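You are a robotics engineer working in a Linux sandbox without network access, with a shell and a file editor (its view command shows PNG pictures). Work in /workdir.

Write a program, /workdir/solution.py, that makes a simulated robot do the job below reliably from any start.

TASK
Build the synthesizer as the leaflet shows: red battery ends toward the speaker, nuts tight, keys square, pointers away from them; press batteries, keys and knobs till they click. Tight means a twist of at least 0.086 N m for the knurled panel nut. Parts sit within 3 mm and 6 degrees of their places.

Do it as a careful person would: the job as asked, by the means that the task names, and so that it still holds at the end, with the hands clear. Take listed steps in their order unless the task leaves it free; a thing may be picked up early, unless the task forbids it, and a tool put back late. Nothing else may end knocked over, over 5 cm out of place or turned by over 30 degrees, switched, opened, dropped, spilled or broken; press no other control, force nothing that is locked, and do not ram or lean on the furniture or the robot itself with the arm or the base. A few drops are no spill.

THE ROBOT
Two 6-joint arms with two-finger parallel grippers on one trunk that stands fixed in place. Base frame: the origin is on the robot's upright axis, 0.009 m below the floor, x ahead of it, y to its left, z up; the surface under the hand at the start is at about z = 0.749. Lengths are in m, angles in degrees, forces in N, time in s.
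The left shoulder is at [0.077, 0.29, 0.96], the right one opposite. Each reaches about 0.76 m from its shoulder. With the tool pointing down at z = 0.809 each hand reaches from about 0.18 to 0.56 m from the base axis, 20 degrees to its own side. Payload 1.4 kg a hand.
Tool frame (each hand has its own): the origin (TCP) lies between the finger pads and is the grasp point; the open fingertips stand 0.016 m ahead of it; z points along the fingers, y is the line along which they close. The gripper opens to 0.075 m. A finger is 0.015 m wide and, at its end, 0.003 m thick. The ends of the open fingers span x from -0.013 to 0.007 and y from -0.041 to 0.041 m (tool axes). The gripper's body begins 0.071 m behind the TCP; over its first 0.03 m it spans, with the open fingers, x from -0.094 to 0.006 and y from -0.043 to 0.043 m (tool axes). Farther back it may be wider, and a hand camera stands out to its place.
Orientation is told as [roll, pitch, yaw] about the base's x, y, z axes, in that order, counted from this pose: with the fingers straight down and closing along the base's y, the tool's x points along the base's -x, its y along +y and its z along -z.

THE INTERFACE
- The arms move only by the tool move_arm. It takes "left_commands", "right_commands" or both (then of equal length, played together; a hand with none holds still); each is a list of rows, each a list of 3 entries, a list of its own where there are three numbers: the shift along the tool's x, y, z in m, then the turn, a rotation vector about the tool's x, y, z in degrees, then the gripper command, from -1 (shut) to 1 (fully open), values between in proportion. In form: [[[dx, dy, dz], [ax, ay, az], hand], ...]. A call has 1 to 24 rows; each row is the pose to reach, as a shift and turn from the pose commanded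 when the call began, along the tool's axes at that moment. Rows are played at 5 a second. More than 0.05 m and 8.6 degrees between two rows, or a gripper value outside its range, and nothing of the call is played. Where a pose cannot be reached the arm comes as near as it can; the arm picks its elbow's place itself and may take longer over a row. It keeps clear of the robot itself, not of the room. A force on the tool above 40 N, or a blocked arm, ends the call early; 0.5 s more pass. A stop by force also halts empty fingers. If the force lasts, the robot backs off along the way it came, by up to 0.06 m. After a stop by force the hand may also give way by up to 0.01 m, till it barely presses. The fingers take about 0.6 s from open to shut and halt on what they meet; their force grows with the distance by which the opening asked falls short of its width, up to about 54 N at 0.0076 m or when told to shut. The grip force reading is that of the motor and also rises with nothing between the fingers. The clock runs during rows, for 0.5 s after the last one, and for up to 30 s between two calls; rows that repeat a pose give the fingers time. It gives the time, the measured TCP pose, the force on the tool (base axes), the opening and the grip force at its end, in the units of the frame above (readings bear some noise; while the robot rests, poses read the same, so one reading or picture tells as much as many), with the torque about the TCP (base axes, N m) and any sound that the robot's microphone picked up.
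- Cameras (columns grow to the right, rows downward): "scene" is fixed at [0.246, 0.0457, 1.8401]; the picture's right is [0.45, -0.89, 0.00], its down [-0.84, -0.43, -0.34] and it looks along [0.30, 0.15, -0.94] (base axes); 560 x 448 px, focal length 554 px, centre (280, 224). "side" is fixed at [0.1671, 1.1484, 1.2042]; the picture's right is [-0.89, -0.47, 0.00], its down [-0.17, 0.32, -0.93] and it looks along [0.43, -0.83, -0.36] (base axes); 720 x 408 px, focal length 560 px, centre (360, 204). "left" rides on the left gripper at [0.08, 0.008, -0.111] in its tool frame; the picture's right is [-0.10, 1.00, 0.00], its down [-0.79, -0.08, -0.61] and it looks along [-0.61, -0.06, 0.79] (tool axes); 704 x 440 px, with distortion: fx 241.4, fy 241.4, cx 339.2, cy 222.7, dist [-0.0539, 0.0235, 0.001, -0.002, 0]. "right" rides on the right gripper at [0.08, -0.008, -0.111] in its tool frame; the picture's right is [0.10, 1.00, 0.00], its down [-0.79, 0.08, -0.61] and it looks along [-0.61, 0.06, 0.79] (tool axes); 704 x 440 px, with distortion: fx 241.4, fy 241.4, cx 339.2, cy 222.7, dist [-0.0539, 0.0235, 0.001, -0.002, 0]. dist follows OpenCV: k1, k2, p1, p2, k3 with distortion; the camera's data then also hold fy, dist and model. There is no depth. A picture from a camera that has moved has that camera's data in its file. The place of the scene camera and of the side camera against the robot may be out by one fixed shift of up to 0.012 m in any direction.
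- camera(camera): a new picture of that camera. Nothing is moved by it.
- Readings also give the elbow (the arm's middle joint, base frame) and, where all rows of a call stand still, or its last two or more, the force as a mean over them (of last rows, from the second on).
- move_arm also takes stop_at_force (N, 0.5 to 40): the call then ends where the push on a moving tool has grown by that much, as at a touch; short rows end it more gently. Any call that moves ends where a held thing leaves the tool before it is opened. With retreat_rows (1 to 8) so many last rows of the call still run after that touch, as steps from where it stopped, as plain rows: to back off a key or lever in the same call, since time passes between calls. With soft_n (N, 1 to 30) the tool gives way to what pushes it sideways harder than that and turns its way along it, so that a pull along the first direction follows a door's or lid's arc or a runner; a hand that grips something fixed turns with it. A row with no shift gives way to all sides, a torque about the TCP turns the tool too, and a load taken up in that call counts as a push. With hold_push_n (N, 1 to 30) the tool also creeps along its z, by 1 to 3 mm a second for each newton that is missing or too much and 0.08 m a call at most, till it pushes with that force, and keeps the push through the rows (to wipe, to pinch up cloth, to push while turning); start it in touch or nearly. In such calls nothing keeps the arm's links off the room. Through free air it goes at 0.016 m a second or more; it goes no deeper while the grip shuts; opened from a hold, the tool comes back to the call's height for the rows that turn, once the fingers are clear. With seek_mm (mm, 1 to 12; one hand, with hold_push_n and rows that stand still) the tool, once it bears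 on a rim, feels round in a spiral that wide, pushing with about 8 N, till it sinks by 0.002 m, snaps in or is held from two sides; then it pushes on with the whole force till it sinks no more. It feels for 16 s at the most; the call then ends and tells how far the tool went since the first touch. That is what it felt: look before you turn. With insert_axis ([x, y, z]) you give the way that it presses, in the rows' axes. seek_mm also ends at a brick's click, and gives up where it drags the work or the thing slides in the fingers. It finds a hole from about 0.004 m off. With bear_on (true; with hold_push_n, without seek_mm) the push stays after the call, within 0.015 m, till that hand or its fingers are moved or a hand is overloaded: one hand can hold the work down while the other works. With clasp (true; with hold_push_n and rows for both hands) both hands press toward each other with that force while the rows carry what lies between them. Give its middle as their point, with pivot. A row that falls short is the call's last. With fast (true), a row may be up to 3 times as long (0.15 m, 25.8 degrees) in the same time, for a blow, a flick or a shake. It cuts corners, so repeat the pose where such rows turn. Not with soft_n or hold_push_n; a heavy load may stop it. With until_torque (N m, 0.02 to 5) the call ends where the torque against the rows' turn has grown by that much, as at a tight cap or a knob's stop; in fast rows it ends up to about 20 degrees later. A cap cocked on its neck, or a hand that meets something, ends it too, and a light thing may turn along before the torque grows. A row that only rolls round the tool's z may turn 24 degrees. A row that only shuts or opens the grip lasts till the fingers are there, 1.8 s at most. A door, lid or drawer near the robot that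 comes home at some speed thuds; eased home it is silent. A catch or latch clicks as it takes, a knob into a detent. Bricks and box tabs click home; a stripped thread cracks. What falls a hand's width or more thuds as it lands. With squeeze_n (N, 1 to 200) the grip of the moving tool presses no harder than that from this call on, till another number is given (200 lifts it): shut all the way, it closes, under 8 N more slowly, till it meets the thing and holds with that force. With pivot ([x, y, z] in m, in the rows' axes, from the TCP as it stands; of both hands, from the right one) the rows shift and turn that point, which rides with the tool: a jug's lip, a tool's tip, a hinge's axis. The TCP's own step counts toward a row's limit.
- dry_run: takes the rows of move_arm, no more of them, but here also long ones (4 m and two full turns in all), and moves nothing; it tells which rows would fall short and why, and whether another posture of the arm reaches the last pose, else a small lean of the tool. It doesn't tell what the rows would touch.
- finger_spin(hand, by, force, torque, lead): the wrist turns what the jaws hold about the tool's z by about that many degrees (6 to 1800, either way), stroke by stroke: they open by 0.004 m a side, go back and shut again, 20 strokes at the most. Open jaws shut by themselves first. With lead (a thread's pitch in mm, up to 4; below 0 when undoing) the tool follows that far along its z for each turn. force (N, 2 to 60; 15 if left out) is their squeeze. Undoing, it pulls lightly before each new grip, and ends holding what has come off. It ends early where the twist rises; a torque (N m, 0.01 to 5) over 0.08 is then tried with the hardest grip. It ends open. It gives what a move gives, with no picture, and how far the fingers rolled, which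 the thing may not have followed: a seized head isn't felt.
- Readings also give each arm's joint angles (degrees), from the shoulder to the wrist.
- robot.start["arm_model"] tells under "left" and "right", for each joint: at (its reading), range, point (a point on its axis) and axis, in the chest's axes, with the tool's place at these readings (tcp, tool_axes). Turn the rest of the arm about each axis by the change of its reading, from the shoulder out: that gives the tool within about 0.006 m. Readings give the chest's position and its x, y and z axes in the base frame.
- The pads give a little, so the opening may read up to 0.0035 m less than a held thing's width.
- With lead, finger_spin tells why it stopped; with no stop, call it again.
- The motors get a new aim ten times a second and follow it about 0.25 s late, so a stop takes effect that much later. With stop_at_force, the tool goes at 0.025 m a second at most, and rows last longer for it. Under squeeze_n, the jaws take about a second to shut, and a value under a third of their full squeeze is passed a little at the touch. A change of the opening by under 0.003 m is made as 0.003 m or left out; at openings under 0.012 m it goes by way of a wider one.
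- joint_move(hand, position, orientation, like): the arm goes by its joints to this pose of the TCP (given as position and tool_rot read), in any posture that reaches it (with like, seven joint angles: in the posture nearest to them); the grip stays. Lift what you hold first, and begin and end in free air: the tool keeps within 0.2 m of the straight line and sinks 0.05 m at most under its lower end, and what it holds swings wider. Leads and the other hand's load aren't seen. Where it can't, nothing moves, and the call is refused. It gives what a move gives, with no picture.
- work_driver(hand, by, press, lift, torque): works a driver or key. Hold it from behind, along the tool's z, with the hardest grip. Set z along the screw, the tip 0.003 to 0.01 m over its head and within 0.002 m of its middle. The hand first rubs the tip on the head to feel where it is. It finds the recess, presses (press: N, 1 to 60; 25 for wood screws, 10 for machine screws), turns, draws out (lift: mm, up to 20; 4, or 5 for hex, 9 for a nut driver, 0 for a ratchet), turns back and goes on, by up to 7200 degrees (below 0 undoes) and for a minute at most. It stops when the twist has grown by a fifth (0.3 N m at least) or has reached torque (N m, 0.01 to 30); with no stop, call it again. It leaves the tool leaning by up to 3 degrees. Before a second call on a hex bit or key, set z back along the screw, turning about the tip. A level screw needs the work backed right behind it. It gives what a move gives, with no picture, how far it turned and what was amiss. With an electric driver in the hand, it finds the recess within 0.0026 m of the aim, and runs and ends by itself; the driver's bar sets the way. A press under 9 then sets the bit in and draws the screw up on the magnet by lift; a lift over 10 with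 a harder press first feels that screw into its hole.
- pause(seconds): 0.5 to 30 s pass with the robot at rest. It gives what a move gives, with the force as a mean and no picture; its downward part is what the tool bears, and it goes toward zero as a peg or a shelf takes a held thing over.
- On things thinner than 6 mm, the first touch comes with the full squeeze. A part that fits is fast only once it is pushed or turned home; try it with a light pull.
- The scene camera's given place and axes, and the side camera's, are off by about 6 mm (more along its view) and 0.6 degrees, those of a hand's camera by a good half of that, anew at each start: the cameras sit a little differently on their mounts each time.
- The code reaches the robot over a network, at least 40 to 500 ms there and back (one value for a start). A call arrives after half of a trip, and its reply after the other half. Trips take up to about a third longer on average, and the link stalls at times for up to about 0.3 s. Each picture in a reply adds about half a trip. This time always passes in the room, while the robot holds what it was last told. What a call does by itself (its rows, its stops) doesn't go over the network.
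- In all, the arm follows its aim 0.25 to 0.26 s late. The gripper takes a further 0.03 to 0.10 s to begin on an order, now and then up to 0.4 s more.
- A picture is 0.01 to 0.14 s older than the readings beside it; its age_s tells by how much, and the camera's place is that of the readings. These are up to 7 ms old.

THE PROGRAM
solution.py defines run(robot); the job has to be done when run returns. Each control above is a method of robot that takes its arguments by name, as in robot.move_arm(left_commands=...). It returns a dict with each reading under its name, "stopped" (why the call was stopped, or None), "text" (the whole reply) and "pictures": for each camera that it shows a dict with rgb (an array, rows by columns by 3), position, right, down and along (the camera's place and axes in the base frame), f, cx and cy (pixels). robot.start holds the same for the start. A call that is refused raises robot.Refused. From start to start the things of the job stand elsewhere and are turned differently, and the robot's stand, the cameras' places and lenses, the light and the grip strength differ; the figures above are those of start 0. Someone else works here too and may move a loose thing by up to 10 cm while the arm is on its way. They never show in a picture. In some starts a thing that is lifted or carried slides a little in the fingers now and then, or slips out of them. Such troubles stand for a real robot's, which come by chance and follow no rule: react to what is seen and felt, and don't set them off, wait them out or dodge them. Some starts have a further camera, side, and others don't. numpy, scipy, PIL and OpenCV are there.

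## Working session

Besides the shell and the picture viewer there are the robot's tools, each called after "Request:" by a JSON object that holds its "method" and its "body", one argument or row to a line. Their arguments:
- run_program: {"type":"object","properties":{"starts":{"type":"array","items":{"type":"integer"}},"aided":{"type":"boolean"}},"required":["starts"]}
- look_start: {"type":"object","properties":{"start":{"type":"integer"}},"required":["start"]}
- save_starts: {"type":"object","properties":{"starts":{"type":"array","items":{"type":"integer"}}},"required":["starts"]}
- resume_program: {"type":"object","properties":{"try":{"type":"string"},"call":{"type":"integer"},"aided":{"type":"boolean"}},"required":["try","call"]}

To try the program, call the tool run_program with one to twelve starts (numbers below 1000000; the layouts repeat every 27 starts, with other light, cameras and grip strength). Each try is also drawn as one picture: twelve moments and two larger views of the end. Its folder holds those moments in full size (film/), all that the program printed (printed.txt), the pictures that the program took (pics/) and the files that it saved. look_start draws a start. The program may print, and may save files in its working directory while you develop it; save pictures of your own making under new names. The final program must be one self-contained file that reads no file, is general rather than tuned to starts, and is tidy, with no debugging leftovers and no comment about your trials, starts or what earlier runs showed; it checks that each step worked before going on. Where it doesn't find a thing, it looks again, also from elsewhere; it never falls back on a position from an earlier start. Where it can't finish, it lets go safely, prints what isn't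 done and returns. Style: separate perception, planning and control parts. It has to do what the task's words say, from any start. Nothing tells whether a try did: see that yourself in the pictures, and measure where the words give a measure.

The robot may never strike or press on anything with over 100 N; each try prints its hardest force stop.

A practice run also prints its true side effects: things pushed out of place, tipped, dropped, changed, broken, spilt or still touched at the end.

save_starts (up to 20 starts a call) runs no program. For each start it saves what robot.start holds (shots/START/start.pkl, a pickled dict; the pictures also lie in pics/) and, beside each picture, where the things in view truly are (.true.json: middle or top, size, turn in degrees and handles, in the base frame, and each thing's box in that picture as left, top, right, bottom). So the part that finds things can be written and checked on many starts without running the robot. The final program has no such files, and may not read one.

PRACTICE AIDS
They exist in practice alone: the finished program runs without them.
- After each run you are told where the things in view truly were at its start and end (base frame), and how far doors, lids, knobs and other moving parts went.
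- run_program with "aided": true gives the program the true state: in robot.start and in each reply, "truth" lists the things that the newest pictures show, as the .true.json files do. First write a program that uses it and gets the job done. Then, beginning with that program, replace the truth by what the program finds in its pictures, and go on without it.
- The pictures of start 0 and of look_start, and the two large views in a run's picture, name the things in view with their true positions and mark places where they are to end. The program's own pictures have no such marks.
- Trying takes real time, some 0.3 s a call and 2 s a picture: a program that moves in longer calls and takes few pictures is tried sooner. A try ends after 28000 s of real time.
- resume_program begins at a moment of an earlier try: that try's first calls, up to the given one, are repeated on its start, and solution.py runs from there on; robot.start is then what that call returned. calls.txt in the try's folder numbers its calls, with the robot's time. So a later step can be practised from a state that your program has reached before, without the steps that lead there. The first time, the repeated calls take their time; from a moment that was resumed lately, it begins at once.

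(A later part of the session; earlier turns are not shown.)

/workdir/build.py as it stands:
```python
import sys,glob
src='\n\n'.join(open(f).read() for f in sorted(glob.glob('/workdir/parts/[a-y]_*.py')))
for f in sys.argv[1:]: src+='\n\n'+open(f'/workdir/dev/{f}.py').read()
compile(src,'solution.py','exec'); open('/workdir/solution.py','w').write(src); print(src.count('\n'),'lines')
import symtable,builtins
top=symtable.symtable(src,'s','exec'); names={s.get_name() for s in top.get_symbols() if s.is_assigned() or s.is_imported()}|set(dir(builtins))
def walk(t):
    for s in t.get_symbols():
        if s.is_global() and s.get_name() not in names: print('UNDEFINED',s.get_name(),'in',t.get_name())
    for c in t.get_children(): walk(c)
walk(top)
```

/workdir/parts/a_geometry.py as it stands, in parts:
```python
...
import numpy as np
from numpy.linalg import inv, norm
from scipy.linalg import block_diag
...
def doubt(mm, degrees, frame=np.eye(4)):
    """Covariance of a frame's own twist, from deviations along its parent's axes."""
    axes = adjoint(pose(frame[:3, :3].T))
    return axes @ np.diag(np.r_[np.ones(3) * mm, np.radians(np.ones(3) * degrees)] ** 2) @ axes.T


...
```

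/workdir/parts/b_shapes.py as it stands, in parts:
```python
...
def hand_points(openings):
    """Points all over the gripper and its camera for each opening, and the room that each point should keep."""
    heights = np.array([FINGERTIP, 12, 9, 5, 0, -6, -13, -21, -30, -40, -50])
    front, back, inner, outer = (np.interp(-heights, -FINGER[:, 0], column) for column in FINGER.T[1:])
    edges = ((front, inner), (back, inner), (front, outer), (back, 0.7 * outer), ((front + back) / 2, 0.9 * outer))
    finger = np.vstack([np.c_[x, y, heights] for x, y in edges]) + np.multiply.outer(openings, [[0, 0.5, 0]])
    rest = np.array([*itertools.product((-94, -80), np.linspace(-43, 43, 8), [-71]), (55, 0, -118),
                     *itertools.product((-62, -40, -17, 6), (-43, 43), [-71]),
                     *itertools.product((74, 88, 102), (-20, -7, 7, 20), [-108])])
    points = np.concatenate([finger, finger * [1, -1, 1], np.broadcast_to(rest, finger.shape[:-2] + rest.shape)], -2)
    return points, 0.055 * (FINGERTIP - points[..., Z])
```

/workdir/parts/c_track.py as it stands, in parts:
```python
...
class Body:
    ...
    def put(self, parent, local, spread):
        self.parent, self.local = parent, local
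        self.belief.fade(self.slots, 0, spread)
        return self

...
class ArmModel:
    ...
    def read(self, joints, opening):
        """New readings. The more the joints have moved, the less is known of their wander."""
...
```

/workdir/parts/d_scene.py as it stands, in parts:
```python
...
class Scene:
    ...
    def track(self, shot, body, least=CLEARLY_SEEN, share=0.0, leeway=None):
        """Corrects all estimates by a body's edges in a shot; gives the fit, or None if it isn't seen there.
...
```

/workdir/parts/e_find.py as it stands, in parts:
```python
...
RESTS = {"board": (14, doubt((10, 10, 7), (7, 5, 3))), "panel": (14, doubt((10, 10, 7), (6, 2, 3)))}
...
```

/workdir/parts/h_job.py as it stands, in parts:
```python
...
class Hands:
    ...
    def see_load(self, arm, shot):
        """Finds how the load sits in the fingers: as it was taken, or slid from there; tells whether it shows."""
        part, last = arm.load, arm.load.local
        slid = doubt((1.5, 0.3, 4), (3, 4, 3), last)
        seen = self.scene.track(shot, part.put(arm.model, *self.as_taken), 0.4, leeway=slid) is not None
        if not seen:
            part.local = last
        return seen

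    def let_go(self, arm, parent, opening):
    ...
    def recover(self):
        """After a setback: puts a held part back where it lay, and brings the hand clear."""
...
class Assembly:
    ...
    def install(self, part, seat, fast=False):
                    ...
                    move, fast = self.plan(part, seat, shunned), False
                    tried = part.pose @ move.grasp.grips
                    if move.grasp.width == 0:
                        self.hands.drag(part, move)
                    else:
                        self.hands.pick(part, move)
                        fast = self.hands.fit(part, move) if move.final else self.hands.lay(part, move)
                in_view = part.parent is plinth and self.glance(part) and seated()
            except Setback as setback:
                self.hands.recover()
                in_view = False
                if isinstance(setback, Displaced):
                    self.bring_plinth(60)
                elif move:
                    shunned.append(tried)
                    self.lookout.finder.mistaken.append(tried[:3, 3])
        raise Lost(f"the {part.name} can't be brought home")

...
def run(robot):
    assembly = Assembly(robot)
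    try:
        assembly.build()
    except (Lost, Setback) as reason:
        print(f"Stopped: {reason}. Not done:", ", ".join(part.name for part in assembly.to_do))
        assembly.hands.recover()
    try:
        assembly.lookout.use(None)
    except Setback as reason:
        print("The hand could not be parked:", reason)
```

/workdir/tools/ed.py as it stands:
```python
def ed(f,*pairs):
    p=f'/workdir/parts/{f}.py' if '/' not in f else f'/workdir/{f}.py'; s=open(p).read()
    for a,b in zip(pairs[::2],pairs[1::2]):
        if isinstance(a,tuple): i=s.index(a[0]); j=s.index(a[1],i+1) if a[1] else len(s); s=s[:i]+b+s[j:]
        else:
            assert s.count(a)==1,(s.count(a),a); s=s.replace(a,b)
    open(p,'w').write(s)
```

```bash
cd /workdir && cat parts/e_find.py
```

```text
# =============================================================================
# Perception 3: finding things whose place is not known
# =============================================================================

SEARCHED = np.array([[140, -540], [880, 880]])
ON_FLOOR = ((3, 3, 0.4), (0.3, 0.3, 12))
PROPPED = ((3, 3, 3), (10, 10, 12))
AROUND = 9 * np.array([[0, 0, 1], [1, 0, 1], [-1, 0, 1], [0, 1, 1], [0, -1, 1]])
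RESTS = {"board": (14, doubt((10, 10, 7), (7, 5, 3))), "panel": (14, doubt((10, 10, 7), (6, 2, 3)))}

# How a kind stands out from above: weights of log red, green and blue, length, width, height.
Look = namedtuple("Look", "tint length width height")
DARK = (-0.33, -0.33, -0.33)
LOOKS = {
    "tray": [Look((-1, 0, 0.3), 264, 250, 8)],
    "plinth": [Look((0, -0.6, -0.4), 262, 82, 14)],
    "board": [Look((-1, 1, 0), 252, 58, 20)],
    "panel": [Look(DARK, 252, 60, 20)],
    "speaker": [Look(DARK, 33, 33, 22)],
    "battery": [Look((-1, 1, 0), 38, 15, 12)],
    "red knob": [Look((1, -1, 0), 20, 20, 12)],
    "yellow knob": [Look((0.3, 0.7, -1), 20, 20, 12)],
    "green knob": [Look((-0.7, 1, -0.3), 20, 20, 12)],
    "blue knob": [Look((-0.7, -0.3, 1), 20, 20, 12)],
    "key": [Look((-0.3, 0, 1.3), 20, 20, 14)],
    "nut": [Look(DARK, 6, 6, 21), Look(DARK, 6, 6, 13), Look((-2, 0, 2), 16, 16, 10), Look(DARK, 16, 16, 12),
            Look((0, 0, 1), 16, 16, 16)]}


def slopes_from_above(views, tint, height, cell):
    """The direction in which a tint grows sharply, on a level grid, averaged over views; and the grid's corner."""
    eyes = np.array([camera[:2, 3] for _, camera in views])
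    low, high = np.maximum(eyes.min(0) - 430, SEARCHED[0]), np.minimum(eyes.max(0) + 430, SEARCHED[1])
    x, y = np.meshgrid(*(np.arange(a + 1.5 * cell, b, 4 * cell) for a, b in zip(low, high)), indexing="ij")
    total, count = 0, 0.05
    for picture, camera in views:
        points = carry(inv(camera), np.dstack([x, y, np.full(x.shape, height)]))
        weight = cv2.erode(picture.shows(points) * ((camera[Z, 3] - height) / norm(points, axis=2)) ** 4,
                           cv2.getStructuringElement(cv2.MORPH_CROSS, (3, 3)))
        weight, pixels = (cv2.resize(a.astype(np.float32), None, fx=4, fy=4) for a in (weight, picture.project(points)))
        value = cv2.GaussianBlur(picture.sample(pixels, picture.log_blur(1.0) @ np.float32(tint)), (0, 0), 0.8)
        along_x, along_y = np.gradient(value)
        total = total + np.array([along_x, along_y]) * (weight / (cv2.magnitude(along_x, along_y) + 0.05))
        count = count + weight
    return total / count, low


def candidates(views, look, table, most):
    """The places on the table that stand out with this look on all four sides, as (merit, pose), best first."""
    cell = 4 if look.length > 100 else 1.5
    slopes, corner = slopes_from_above(views, look.tint, table[Z, 3] + look.height, cell)
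    rows, columns = slopes.shape[1:]
    half = np.array([look.length, look.width]) / 2 / cell
    border = int(norm(half)) + 2
    slopes = np.pad(slopes, ((0, 0), (border, border), (border, border)))
    best, best_yaw = np.zeros((2, rows, columns), np.float32)
    for yaw in [0] if look.length == look.width else range(-90, 90, 3 if look.length > 100 else 15):
        sides = []
        for quarter in range(4):
            out, along = turn(Z, yaw + 90 * quarter)[:2, :2].T.astype(np.float32)
            inward = cv2.dilate(-out[X] * slopes[X] - out[Y] * slopes[Y], np.ones((3, 3) if half[0] > 3 else (1, 1)))
            marks = np.linspace(-0.85, 0.85, 7) if look.length > 100 else np.linspace(-0.4, 0.4, 3)
            offsets = np.rint(border + out * half[quarter % 2] + np.outer(marks, along) * half[1 - quarter % 2])
            sides.append(sum(inward[i:i + rows, j:j + columns] for i, j in offsets.astype(int)) / len(marks))
        merit = np.sqrt(np.sqrt(np.prod(np.maximum(sides, 0.02), 0)))
        best_yaw[merit > best] = yaw
        best = np.maximum(best, merit)
    peaks = np.argwhere((best >= cv2.dilate(best, np.ones((13, 13)))) & (best > 0.08))
    peaks = sorted(map(tuple, peaks), key=lambda peak: -best[peak])[:most]
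    return [(best[peak], table @ shift(*corner + np.multiply(peak, cell)) @ turn(Z, best_yaw[peak])) for peak in peaks]


def clearness(view, points):
    """Grows with the share of the points that a view shows, and with their nearness."""
    points = carry(inv(view.camera), points)
    return (view.picture.shows(points) / np.sqrt(norm(points, axis=1))).mean()


def nearest_views(views, point):
    """The three nearest of the views that show a point with its surroundings."""
    views = [view for view in views if view.picture.shows(carry(inv(view.camera), point + AROUND)).all()]
    return sorted(views, key=lambda view: norm(view.camera[:3, 3] - point))[:3]


def resting_ways(kind):
    """The ways in which a small part may rest: orientation, deviations, and how much less likely it is."""
    headings, halves = turn(Z, np.arange(0, 360, 45)), turn(Z, np.arange(0, 180, 30))
    upright = turn(Z, [0, 30, 60] if kind == "key" else [0])
    if kind == "battery":
        ways = [(combine(turn(Z, [0, 180]), shift(6)), PROPPED, 0)]
    elif kind == "speaker":
        ways = [(upright, ON_FLOOR, 0), (upright, PROPPED, 0.03), (combine(headings, turn(Y, 45)), PROPPED, 0.03),
                (combine(headings, turn(Y, 90)), ON_FLOOR, 0.1), (combine(turn(Y, 180)), ON_FLOOR, 0.15)]
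    else:
        ways = [(upright, ON_FLOOR, 0), (combine(headings if kind == "nut" else halves, turn(Y, 90)), ON_FLOOR, 0.04),
                (combine(headings, turn(Y, 35), turn(Z, [0, 45] if kind == "key" else 0)), PROPPED, 0.06)]
        ways += [(combine(turn(Y, 180)), ON_FLOOR, 0.1)] * (kind == "nut")
    return [(rest, deviations, handicap) for rests, deviations, handicap in ways for rest in rests]


Sighting = namedtuple("Sighting", "score place spread")


class Finder:
    """Tries shapes at the candidate places and keeps what fits the pictures best."""
    LEAST, SURE = 0.33, 0.45

    def __init__(self, scene):
        self.scene = scene
        self.mistaken = []

    def long_thing(self, body, shots, rise=0):
        """Finds a tray, the plinth, the board or the panel, even before the arms' errors are known."""
        scene = self.scene
        body.parent = None
        views = [scene.recall(shot) for shot in shots]
        groups = [[index] for index in range(len(shots))]
        groups += [[index for index, shot in enumerate(shots) if shot.side == side] for side in SHOULDERS]
        height, spread = RESTS.get(body.kind, (0, doubt((12, 12, 0), (0, 0, 3))))
        rivals = [tray.pose[:3, 3] for tray in scene.trays if tray.parent and body.kind == "tray"]
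        trials = []
        for group in filter(None, groups):
            found = candidates([views[index] for index in group], LOOKS[body.kind][0], shift(z=rise) @ scene.table.pose, 4)
            for merit, place in found:
                marks = carry(place @ shift(z=height), body.shape.centres)
                nearest = sorted(group, key=lambda index: -clearness(views[index], marks))[:3]
                trials += [(merit, shots[index], inv(scene.table.pose) @ place) for index in nearest
                           if all(norm(place[:3, 3] - rival) > 200 for rival in rivals)]
        best = (0.5, None, None)
        for count, (_, shot, place) in enumerate(sorted(trials, key=lambda trial: -trial[0])):
            if count >= 8 and best[0] > 0.66:
                break
            scene.recall(shot)
            for local in combine(place, shift(z=height), turn(Z, [0, 90, -90] if body.kind == "tray" else [0, 180])):
                if body.kind != "tray" or local[X, X] > 0.7:
                    fit = scene.measure(shot, body.put(scene.table, local, spread))
                    best = max(best, (fit.score - 0.6 * max(0.45 - fit.share, 0), shot, local), key=lambda trial: trial[0])
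        body.parent = None
        if best[1]:
            scene.recall(best[1])
            scene.track(best[1], body.put(scene.table, best[2], spread))
        return bool(best[1])

    def examine(self, part, shape, views, place, spread):
        """Fits one guess to each of the views in turn."""
        scores, slack = [], doubt(0.8, 0.2)
        for picture, camera in views:
            expected, others = inv(camera) @ place, self.scene.placed(camera, part)
            fit = locate(picture, shape, others, expected, spread + slack)
            scores.append(fit.score * min(fit.share / 0.5, 1) * min(likeness(picture, shape, fit.view, others) + 0.3, 1))
            if part.kind == "nut":
                scores[-1] += 0.3 * sum(self.bores([View(picture, np.eye(4))], fit.view, part))
            if np.mean(scores) < 0.15:
                break
            if fit.score > 0.25:
                gain = spread @ inv(np.eye(6) + fit.information @ (spread + slack))
                place = moved(place, gain @ (fit.information @ twist_between(expected, fit.view) + fit.pull))
                spread = spread - gain @ fit.information @ spread
        return Sighting(sum(scores) / max(len(views), 1), place, (spread + spread.T) / 2)

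    def identify(self, part, views, spot):
        """How well a small part fits near a spot, resting in the likeliest way."""
        views = nearest_views(views, spot[:3, 3])
        shape = Shape(part.shape.solids[:1]) if part.kind == "knob" else part.shape
        floors = self.scene.floor(spot[:3, 3] + 1.7 * AROUND, part)
        uneven = np.ptp(floors) > 2
        best = Sighting(0, spot, None)
        for rest, deviations, handicap in resting_ways(part.kind):
            if deviations is PROPPED and not uneven and part.shape.radius < 15:
                continue
            for floor in (floors.min(), floors.max()) if uneven and deviations is ON_FLOOR else [floors.min()]:
                place = spot @ rest
                place[Z, 3] = floor - carry(rest, shape.points)[:, Z].min()
                trial = self.examine(part, shape, views, place, doubt(*deviations, place))
                sunk = 6 - self.scene.gaps(trial.place[None, :3, 3], 6, part)[0]
                best = max(best, trial._replace(score=trial.score - handicap - 0.1 * sunk), key=lambda sighting: sighting.score)
        return best._replace(place=self.oriented(part, views, best.place))

    def oriented(self, part, views, place):
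        """Settles what the outline leaves open: which end has the bore, and where the pointer is."""
        if part.kind == "battery":
            return aligned(shift(*place[:3, 3]) @ turn(Z, heading(place[:3, X])), place[:3, X] * [1, 1, 0], place[:3, X])
        if part.kind in ("key", "knob") and -np.diff(self.bores(views, place, part))[0] > 0.6 * place[Z, Z]:
            place = place @ turn(X, 180)
        if part.kind == "knob":
            channel = 1 if part.name == "red knob" else 0
            stripe = sum(weight * np.log(colours[..., channel] + 20).mean(0)
                         for weight, colours in self.circles(views, place, (3.5, 5, 6.5), 8.1))
            place = place @ turn(Z, 5 * np.argmax(stripe * (-1 if part.name == "yellow knob" else 1)))
            place = self.examine(part, part.shape, views, place, doubt(0.3, (0.3, 0.3, 6))).place
        return place

    @staticmethod
    def circles(views, place, radii, height):
        """For each view of a part's top face: how squarely it is seen, and its colours along circles."""
        points = np.multiply.outer(radii, turn(Z, np.arange(0, 360, 5))[:, :3, Y]) + height * UP
        for picture, camera in views:
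            facing = unit(carry(inv(place), camera[:3, 3])[0] - height * UP)[Z]
            if facing > 0.2:
                yield facing, picture.sample(picture.project(carry(inv(camera) @ place, points)))

    def bores(self, views, place, part):
        """For a part's top and its bottom: above zero if the middle is dark, below zero if it is plain."""
        radii, height = (1.4, 4.3 if part.kind == "nut" else 6), part.shape.points[:, Z].max()
        return [sum(weight * np.clip(np.diff(np.log(np.median(colours.max(2), axis=1) + 10))[0] - 0.3, -0.3, 0.6)
                    for weight, colours in self.circles(views, end, radii, height))
                for end in (place, place @ turn(X, 180))]

    def sightings(self, part, views, count, near, rise):
        """Tries a small part at the spots that look most like it, lying that high above the table."""
        scene, found = self.scene, []
        spots = sum((candidates(views, look, shift(z=rise) @ scene.table.pose, 100) for look in LOOKS[part.name]), [])
        if near is not None:
            spots.append((0.6, shift(*near[:2], rise) @ scene.table.pose))
        if not spots:
            return found
        centres = np.array([spot[:3, 3] for _, spot in spots])
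        heights = np.max([scene.floor(centres + offset) for offset in AROUND], 0) - centres[:, Z]
        merits = np.array([merit for merit, _ in spots]) - 0.3 * (abs(heights) > TRAY_HEIGHT + 2)
        merits[scene.occupied(centres, 10)] = 0
        if near is not None:
            merits -= np.minimum(norm((centres - near)[:, :2], axis=1) / 600, 0.2)
        for wrong in self.mistaken:
            merits -= 0.12 * (norm((centres - wrong)[:, :2], axis=1) < 12)
        while len(found) < count + 8 and merits.max() > 0.15:
            best = merits.argmax()
            sighting = self.identify(part, views, spots[best][1])
            found.append(sighting._replace(score=sighting.score + 0.4 * (merits[best] - 0.55)))
            merits[norm(centres - centres[best], axis=1) < (8 if sighting.score > self.SURE else 4)] = 0
            if len(found) > count + len(LOOKS[part.name]) and sum(each.score > self.SURE for each in found) >= count:
                break
        return found

    def confirm(self, part, views, guess):
        """How well a part fits where it is expected; that counts for more than a fit elsewhere."""
        views = nearest_views(views, guess[:3, 3])
        score, place, spread = self.examine(part, part.shape, views, guess, doubt(1.5, (3, 3, 6), guess))
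        return Sighting(1.2 * score, self.oriented(part, views, place) if part.kind == "knob" else place, spread)

    def neighbours(self, part, views):
        """Brings up to date where the small parts around a part lie."""
        scene = self.scene
        for other in scene.known(part):
            was, gap = other.local, part.shape.distance(carry(inv(part.pose), other.pose[:3, 3]), 50)[0]
            if other.kind not in LONG_KINDS and other.parent is scene.table and gap < 50:
                score, place, _ = self.confirm(other, views, other.pose)
                if score > self.SURE:
                    other.local = inv(scene.table.pose) @ place
                elif nearest_views(views, place[:3, 3]) and not self.small_parts([other], views):
                    other.put(scene.table, was, doubt(*ON_FLOOR, was))

    def small_parts(self, parts, views, guesses=()):
        """Finds parts that are all alike; guesses are poses at which the first of them is expected."""
        scene, part, missing = self.scene, parts[0], list(parts)
        near = part.pose[:3, 3] if part.parent else None
        for each in parts:
            each.parent = None
        found = self.sightings(part, views, len(parts), near, 0)
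        found += [self.confirm(part, views, guess) for guess in guesses]
        if sum(sighting.score > self.SURE for sighting in found) < len(parts):
            top = scene.layers()[0]
            rise = top.shape.solids[0].points[:, Z].max() + top.local[Z, 3] - 4
            # The bare stems there look much like nuts.
            found += [sighting._replace(score=sighting.score - 0.2 * (part.kind == "nut"))
                      for sighting in self.sightings(part, views, 1, near, rise)]
        for score, place, spread in sorted(found, key=lambda sighting: -sighting.score):
            if missing and score > self.LEAST and not scene.occupied(place[:3, 3], 13):
                spread = spread + doubt((2, 2, 0.3), (0.3, 0.3, 3), place)
                missing.pop(0).put(scene.table, inv(scene.table.pose) @ place, spread)
        return not missing
```

```bash
cd /workdir && cat parts/c_track.py
```

```text
# =============================================================================
# Perception 1: fitting a shape's edges to a picture
# =============================================================================

class Picture:
    """A camera's picture and its lens. Points are given in the camera's frame."""

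    def __init__(self, data):
        self.smooth = cv2.GaussianBlur(data["rgb"].astype(np.float32), (0, 0), 0.7)
        self.size = np.array(self.smooth.shape[1::-1])
        self.focal, self.centre = data["f"], np.array([data["cx"], data["cy"]])
        self.distortion = np.array(data.get("dist", np.zeros(5)), float)
        axes = Rotation.from_matrix(np.transpose([data["right"], data["down"], data["along"]]))
        self.reported = pose(axes.as_matrix(), np.multiply(data["position"], 1000))
        self.covered = np.zeros(self.smooth.shape[:2], np.uint8)

    def project(self, points):
        x, y = np.moveaxis(points[..., :2] / np.maximum(points[..., 2:], 1), -1, 0)
        k1, k2, p1, p2, k3 = self.distortion
        r = np.minimum(x * x + y * y, 6)
        gain = 1 + r * (k1 + r * (k2 + r * k3)) + np.clip(2 * (p1 * y + p2 * x), -0.1, 0.1)
        return np.stack([x * gain + p2 * r, y * gain + p1 * r], -1) * self.focal + self.centre

    def rays(self, pixels):
        flat = (np.reshape(pixels, (-1, 1, 2)) - self.centre) / self.focal
        return np.c_[cv2.undistortPoints(flat, np.eye(3), self.distortion)[:, 0], np.ones(len(flat))]

    def sample(self, pixels, image=None):
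        """Colours at a two-dimensional array of pixel positions."""
        return cv2.remap(self.smooth if image is None else image, pixels.astype(np.float32), None,
                         cv2.INTER_LINEAR, borderMode=cv2.BORDER_REPLICATE)

    def log_blur(self, pixels):
        return cv2.GaussianBlur(cv2.log(self.smooth + 25), (0, 0), pixels)

    def shows(self, points):
        pixels = self.project(points)
        inside = (points[..., Z] > 20) & (pixels > 3).all(-1) & (pixels < self.size - 4).all(-1)
        column, row = pixels[inside].astype(int).T
        inside[inside] = self.covered[row, column] == 0
        return inside

    def cover(self, shape, view):
        """Marks where the camera's own gripper hides the view."""
        for solid in shape.solids:
            points = carry(view, solid.points)
            if points[:, Z].min() > 5:
                between = (points[:, None] + points[None]).reshape(-1, 3) / 2
                cv2.fillConvexPoly(self.covered, cv2.convexHull(self.project(between).round().astype(np.int32)), 1)
        self.covered[int(0.7 * self.size[1]):] = 1
        self.covered = cv2.dilate(self.covered, np.ones((5, 5), np.uint8))


def trace(placed, rays):
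    """Depth and colour that rays from the camera meet among (shape, view) pairs."""
    depth, colour = np.full(len(rays), np.inf), np.full((len(rays), 3), np.nan)
    directions = unit(rays)
    for shape, view in placed:
        middle = view[:3, 3]
        if (directions @ middle).max() ** 2 > middle @ middle - shape.radius ** 2:
            shape.cast(-middle @ view[:3, :3], rays @ view[:3, :3], depth, colour)
    return depth, colour


class Outline:
    """Points on those edges of a shape that a picture should show, view being its pose in the camera."""
    FEWEST = 8

    def __init__(self, picture, shape, view, others, spacing):
        self.picture = picture
        first, second = (shape.sides @ inv(view)[:, 3] > 0).T
        shown = (first != second) | (first & second & shape.sharp)
        edges = shape.edges[shown]
        ends = np.clip(picture.project(carry(view, edges)), -300, 1000)
        counts = norm(ends[:, 0] - ends[:, 1], axis=1) * shape.weights[shown] / spacing
        run = np.r_[0, np.cumsum(counts)]
        marks = np.arange(0.5, run[-1])
        index = np.searchsorted(run, marks) - 1
        along = edges[index, 1] - edges[index, 0]
        self.points = edges[index, 0] + along * ((marks - run[index]) / counts[index])[:, None]
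        self.along, self.contrast = unit(along), np.zeros_like(along)
        self.keep(picture.shows(carry(view, self.points)))
        if len(self.points):
            self.drop_hidden(view, [(shape, view)] + others)
        self.share = len(self.points) / max(len(marks), 1)
        self.usable = len(self.points) >= self.FEWEST

    def keep(self, which):
        self.points, self.along, self.contrast = self.points[which], self.along[which], self.contrast[which]

    def drop_hidden(self, view, placed):
        """Also notes which way the colour should change across each edge, where that is known."""
        pixels, normals = self.in_picture(view)
        beside = self.picture.rays([pixels - 0.8 * normals, pixels + 0.8 * normals])
        depth, colour = trace(placed, np.vstack([carry(view, self.points), beside]))
        _, before, after = np.split(colour, 3)
        dark_before, dark_after = (side[:, 0] == COLOURS["rubber"][0] for side in (before, after))
        change = np.nan_to_num(after - before)
        hue = change - 0.8 * change.mean(1, keepdims=True)
        on_felt = (before[:, :1] == COLOURS["felt"][0]) | (after[:, :1] == COLOURS["felt"][0])
        change = np.where((norm(hue, axis=1, keepdims=True) > 55) | on_felt, hue, change)
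        change += 200.0 * (dark_before * 1 - dark_after)[:, None]
        self.contrast = unit(change) * (norm(change, axis=1, keepdims=True) > 50)
        self.keep((depth[:len(pixels)] > 0.997) & ~(dark_before & dark_after))

    def in_picture(self, view):
        pixels, ahead = self.picture.project(carry(view, [self.points, self.points + 0.1 * self.along]))
        return pixels, unit(ahead - pixels)[:, ::-1] * [1, -1]

    def motion(self, view, directions):
        """How far each point moves along a direction in the picture, for each part of a twist."""
        points = carry(view, self.points)
        pull = np.c_[directions, -(directions * points[:, :2]).sum(1) / points[:, Z]]
        pull = pull * self.picture.focal / points[:, 2:] @ view[:3, :3]
        return np.c_[pull, np.cross(self.points, pull)]

    def match(self, view, span):
        """The likeliest edge within span pixels of each point: its place, normal, strength and darker side."""
        pixels, normals = self.in_picture(view)
        steps = np.arange(-span - 1.5, span + 1.6, 0.5)
        line = pixels[:, None] + normals[:, None] * steps[:, None]
        profile = sum(self.picture.sample(line + normals[:, None, ::-1] * [k, -k]) for k in (-1, 0, 1)) / 3
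        change = profile[:, 2:] - profile[:, :-2]
        slope = norm(change, axis=2)
        middle, steps = slope[:, 1:-1], steps[2:-2]
        peak = (middle >= slope[:, 2:]) & (middle > slope[:, :-2]) & (middle > 4)
        peak &= (change[:, 1:-1] * self.contrast[:, None]).sum(2) >= 0.3 * middle * self.contrast.any(1)[:, None]
        relative = (middle / (profile[:, 2:-2].mean(2) + 25)) ** 2
        strength = peak * relative / (relative + 0.01)
        best = (strength * np.exp(-0.85 * (steps / span) ** 2)).argmax(1)
        rows = np.arange(len(best))
        low, top, high = (slope[rows, best + k] for k in range(3))
        offset = steps[best] + 0.25 * np.clip((low - high) / np.minimum(low - 2 * top + high, -1e-6), -1, 1)
        darker = np.tanh((profile[rows, best] - profile[rows, best + 4]).mean(1) / 40)
        return pixels + normals * offset[:, None], normals, strength[rows, best], darker


def likeness(picture, shape, view, others):
    """The share of a shape's visible area that has about the hue it should have."""
    grid = np.mgrid[-1:1:13j, -1:1:13j, :1].reshape(3, -1).T
    rays = view[:3, 3] + 0.8 * shape.radius * grid
    depth, colour = trace([(shape, view)], rays)
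    shown = (depth < trace(others, rays)[0]) & picture.shows(rays)
    if not shown.any():
        return 0
    seen, wanted = np.log([picture.sample(picture.project(rays[None, shown]))[0] + 25, np.nan_to_num(colour[shown]) + 25])
    seen, wanted = seen - seen.mean(1, keepdims=True), wanted - wanted.mean(1, keepdims=True)
    along = (seen * unit(wanted)).sum(1)
    return np.where(norm(wanted, axis=1) < 0.2, norm(seen, axis=1) < 0.3,
                    (along > 0.85 * norm(seen, axis=1)) & (along > 0.3 * norm(wanted, axis=1))).mean()


Fit = namedtuple("Fit", "score view share information pull")
USUAL_SPILL, SPILL_DOUBT = 0.2, 0.3


def refine(picture, shape, others, expected, spread, view):
    """Moves a view till the shape's edges lie on the picture's, held to the expected view by its spread.

    Light spills over edges toward their darker side; by how many pixels is fitted along with the view.
    """
    spacing = np.clip(shape.radius * picture.focal / norm(view[:3, 3]) / 12, 1.2, 3)
    stiffness, spill = block_diag(inv(spread + doubt(0.3, 0.1)), SPILL_DOUBT ** -2), USUAL_SPILL
    for spans in ((3.5, 2.5), (2, 2)):
        outline = Outline(picture, shape, view, others, spacing)
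        if not outline.usable:
            return Fit(0, view, 0, None, None)
        trust = 12 / (1 + len(outline.points) / 40)
        for span in spans:
            found, normals, strength, darker = outline.match(view, span)
            motion = np.c_[outline.motion(view, normals), darker]
            for _ in range(3):
                miss = ((found - picture.project(carry(view, outline.points))) * normals).sum(1) - spill * darker
                weighted = motion.T * trust * strength / (1 + (miss / (0.4 * span)) ** 2) ** 2
                information, pull = weighted @ motion, weighted @ miss
                strayed = np.r_[twist_between(expected, view), spill - USUAL_SPILL]
                step = np.linalg.solve(information + stiffness, pull - stiffness @ strayed)
                view, spill = moved(view, step[:6]), spill + step[6]
    pull -= information @ step
    information -= np.outer(information[6], information[6]) / (information + stiffness)[6, 6]
    return Fit((strength * np.exp(-0.8 * miss ** 2)).mean(), view, outline.share, information[:6, :6], pull[:6])


def likely_views(picture, shape, others, expected, spread):
    """A coarse-to-fine random search for the few views, within the spread, that lie best on edges."""
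    outline = Outline(picture, shape, expected, others, 2)
    if not outline.usable:
        return [expected]
    random = np.random.default_rng(len(outline.points))
    outline.keep(random.permutation(len(outline.points))[:160])
    pixels, normals = (a.astype(np.float32) for a in outline.in_picture(expected))
    root = np.linalg.cholesky(spread + doubt(0.1, 0.01))
    motion = np.stack([outline.motion(expected, normals * 0 + axis) for axis in np.eye(2)], 1).reshape(-1, 6) @ root
    metric = motion.T @ motion / len(pixels)
    reach = np.sqrt(np.trace(metric))
    if reach < 1.5:
        return [expected]
    guesses = np.vstack([np.zeros(6), 1.3 * random.normal(size=(int(min(100 * reach, 1500)), 6))])
    known, contrast = outline.contrast.any(1), outline.contrast.astype(np.float32)
    for blur in np.repeat([b for b in (3.5, 2.4, 1.6) if b < reach / 4] + [1.0], 2):
        image = picture.log_blur(blur)
        places = pixels + (guesses @ motion.T).astype(np.float32).reshape(len(guesses), -1, 2)
        across = normals * np.float32(blur)
        change = picture.sample(places + across, image) - picture.sample(places - across, image)
        slope = np.where(known, np.einsum("ijk,jk->ij", change, contrast).clip(0),
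                         np.sqrt(np.einsum("ijk,ijk->ij", change, change)))
        merit = (slope / (slope + 0.25)).mean(1) - 0.001 * (guesses ** 2).sum(1)
        best = guesses[np.argsort(-merit)[:int(np.clip(2 * reach, 8, 30))]]
        jitter = np.linalg.cholesky(inv(2 * np.eye(6) + 0.75 * metric / blur ** 2))
        guesses = np.vstack([best, np.repeat(best, 20, 0) + random.normal(size=(20 * len(best), 6)) @ jitter.T])
    distinct = []
    for guess in best:
        if all((guess - other) @ metric @ (guess - other) > 6 for other in distinct):
            distinct.append(guess)
    return [moved(expected, root @ guess) for guess in distinct[:3]]


def locate(picture, shape, others, expected, spread):
    fits = [refine(picture, shape, others, expected, spread, view)
            for view in likely_views(picture, shape, others, expected, spread)]
    return max(fits, key=lambda fit: fit.score)


# =============================================================================
# Perception 2: one Kalman filter over the arms' errors and all poses
# =============================================================================

class Belief:
    """The joint covariance of members that each own some slots and can be corrected."""

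    def __init__(self):
        self.covariance = np.zeros((0, 0))
        self.members = []

    def enrol(self, member, covariance):
        size = len(self.covariance)
        self.covariance = np.pad(self.covariance, (0, len(covariance)))
        self.covariance[size:, size:] = covariance
        self.members.append(member)
        return slice(size, size + len(covariance))

    def fade(self, slots, memory, noise):
        """Keeps that share of the errors in these slots and adds fresh ones."""
        self.covariance[slots] *= np.reshape(memory, (-1, 1))
        self.covariance[:, slots] *= memory
        self.covariance[slots, slots] += noise

    def expect(self, camera, body):
        """A body's view in a camera, how it depends on the slots, and its spread."""
        place = body.pose
        sensitivity = adjoint(inv(place)) @ (body.sensitivity() - camera.sensitivity())
        return inv(camera.pose) @ place, sensitivity, sensitivity @ self.covariance @ sensitivity.T

    def surprise(self, camera, body, fit):
        """By how many standard deviations a fit differs from what was expected."""
        view, _, spread = self.expect(camera, body)
        spread = spread + doubt(0.7, 0.35)
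        push = np.linalg.solve(np.eye(6) + fit.information @ spread,
                               fit.information @ twist_between(view, fit.view) + fit.pull)
        return np.sqrt(push @ spread @ push)

    def fuse(self, camera, body, fit):
        total = np.zeros(len(self.covariance))
        for _ in range(3):
            view, sensitivity, spread = self.expect(camera, body)
            gain = self.covariance @ sensitivity.T @ inv(np.eye(6) + fit.information @ spread)
            step = gain @ (fit.information @ (sensitivity @ total - twist_between(fit.view, view)) + fit.pull) - total
            for member in self.members:
                member.correct(step[member.slots])
            total += step
            if abs(step).max() < 1:
                break
        shrunk = self.covariance - gain @ fit.information @ (sensitivity @ self.covariance)
        self.covariance = (shrunk + shrunk.T) / 2


class Body:
    """A thing with a pose in its parent, which is an arm, another body or None."""

    def __init__(self, belief, name, shape=None):
        self.belief, self.name, self.shape = belief, name, shape
        self.kind = name.split()[-1]
        self.parent, self.local = None, np.eye(4)
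        self.slots = belief.enrol(self, np.zeros((6, 6)))

    def put(self, parent, local, spread):
        self.parent, self.local = parent, local
        self.belief.fade(self.slots, 0, spread)
        return self

    def loosen(self, spread):
        self.belief.fade(self.slots, 1, spread)

    def correct(self, step):
        if step.any():
            self.local = moved(self.local, step)

    @property
    def pose(self):
        return self.local if self.parent is None else self.parent.pose @ self.local

    def sensitivity(self):
        result = np.zeros((6, len(self.belief.covariance))) if self.parent is None else self.parent.sensitivity()
        result[:, self.slots] = adjoint(self.pose)
        return result


class ArmModel:
    """Where a tool truly is, reckoned from the left shoulder: the arm sits askew, its joints are off their readings."""
    MOUNT_PITCH = -0.9
    MOUNT_DOUBT = {"left": (0, (0.3, 0.5, 0)), "right": ((9, 6, 6), (0.3, 0.5, 0.5))}
    OFFSET_DOUBT = (0.3, 0.4, 0.5, 2.2, 2, 2.5)
    SAG = np.array([0, 0.06, 0.05, 0.2, 0, 0])
    PLAY = np.array([0, 0, 0, 0.11, 0.17, 0])
    WANDER = np.array([0.15, 0.08, 0.08, 0.15, 0.2, 0.15])

    def __init__(self, belief, side):
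        self.belief, self.side = belief, side
        self.mount = Body(belief, "mount").put(None, shift(*SHOULDERS[side]) @ turn(Y, self.MOUNT_PITCH),
                                               doubt(*self.MOUNT_DOUBT[side]))
        self.errors = np.zeros((2, 6))
        self.slots = belief.enrol(self, np.diag(np.r_[self.OFFSET_DOUBT, self.WANDER] ** 2))
        self.reading, self.opening = np.zeros(6), 0.0
        self.sag = self.frames = None
        self.read(self.reading, self.opening)

    def read(self, joints, opening):
        """New readings. The more the joints have moved, the less is known of their wander."""
        travel = abs(joints - self.reading)
        memory = np.exp(-travel - travel.max() / 10)
        self.belief.fade(slice(self.slots.stop - 6, self.slots.stop), memory,
                         np.diag((1 - memory ** 2) * self.WANDER ** 2))
        self.errors[1] *= memory
        self.reading, self.opening, self.sag = joints, opening, self.sag_at(joints)
        self.correct(np.zeros(12))

    def sag_at(self, joints):
        torques = gravity_torques(joint_frames(self.side, joints))
        return self.SAG * torques + self.PLAY * np.tanh(torques / 0.05)

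    def correct(self, step):
        self.errors += step.reshape(2, 6)
        self.frames = joint_frames(self.side, self.reading + self.errors.sum(0) + self.sag)

    @property
    def askew(self):
        return self.mount.pose @ shift(*-SHOULDERS[self.side])

    @property
    def pose(self):
        return self.askew @ self.frames[-1]

    def sensitivity(self):
        result = self.mount.sensitivity()
        result[:, self.slots] = np.tile(np.radians(joint_twists(self.askew @ self.frames)), 2)
        return result

    def reading_for(self, tool):
        """The joint readings at which the tool truly has this pose; roughly, for a stack of poses."""
        joints = solve_joints(self.side, inv(self.askew) @ tool) - self.errors.sum(0)
        return joints - (self.sag_at(joints) if joints.ndim == 1 else self.sag)
```

```bash
cd /workdir && cat > /tmp/e.py <<'EOF'
exec(open('tools/ed.py').read())
ed('h_job',
'''        slid = doubt((1.5, 0.3, 4), (3, 4, 3), last)
        seen = self.scene.track(shot, part.put(arm.model, *self.as_taken), 0.4, leeway=slid) is not None
        if not seen:
            part.local = last
        return seen
''','''        if self.scene.track(shot, part.put(arm.model, *self.as_taken), 0.4, leeway=doubt((1.5, 0.3, 4), (3, 4, 3), last)):
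            return True
        if part.kind in RESTS and self.scene.track(shot, part, 0.4, leeway=doubt((10, 0.5, 8), (3, 8, 3), last)):
            self.as_taken = part.local, self.as_taken[1]
            return True
        part.local = last
        return False
''',
'''            except Setback as setback:
                self.hands.recover()
                in_view = False''','''            except (Setback, LinAlgError) as setback:
                self.hands.recover()
                in_view = False''',
'''    except (Lost, Setback) as reason:
        print(f"Stopped''','''    except (Lost, Setback, ValueError) as reason:
        print(f"Stopped''')
ed('a_geometry','from numpy.linalg import inv, norm','from numpy.linalg import LinAlgError, inv, norm')
ed('b_shapes','itertools.product((-94, -80), np.linspace(-43, 43, 8), [-71])','itertools.product((-110, -95, -80), np.linspace(-43, 43, 6), [-71])')
EOF
python /tmp/e.py && python build.py log job && cat tools/ed.py
```

```text
2234 lines
def ed(f,*pairs):
    p=f'/workdir/parts/{f}.py' if '/' not in f else f'/workdir/{f}.py'; s=open(p).read()
    for a,b in zip(pairs[::2],pairs[1::2]):
        if isinstance(a,tuple): i=s.index(a[0]); j=s.index(a[1],i+1) if a[1] else len(s); s=s[:i]+b+s[j:]
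        else:
            assert s.count(a)==1,(s.count(a),a); s=s.replace(a,b)
    open(p,'w').write(s)
```

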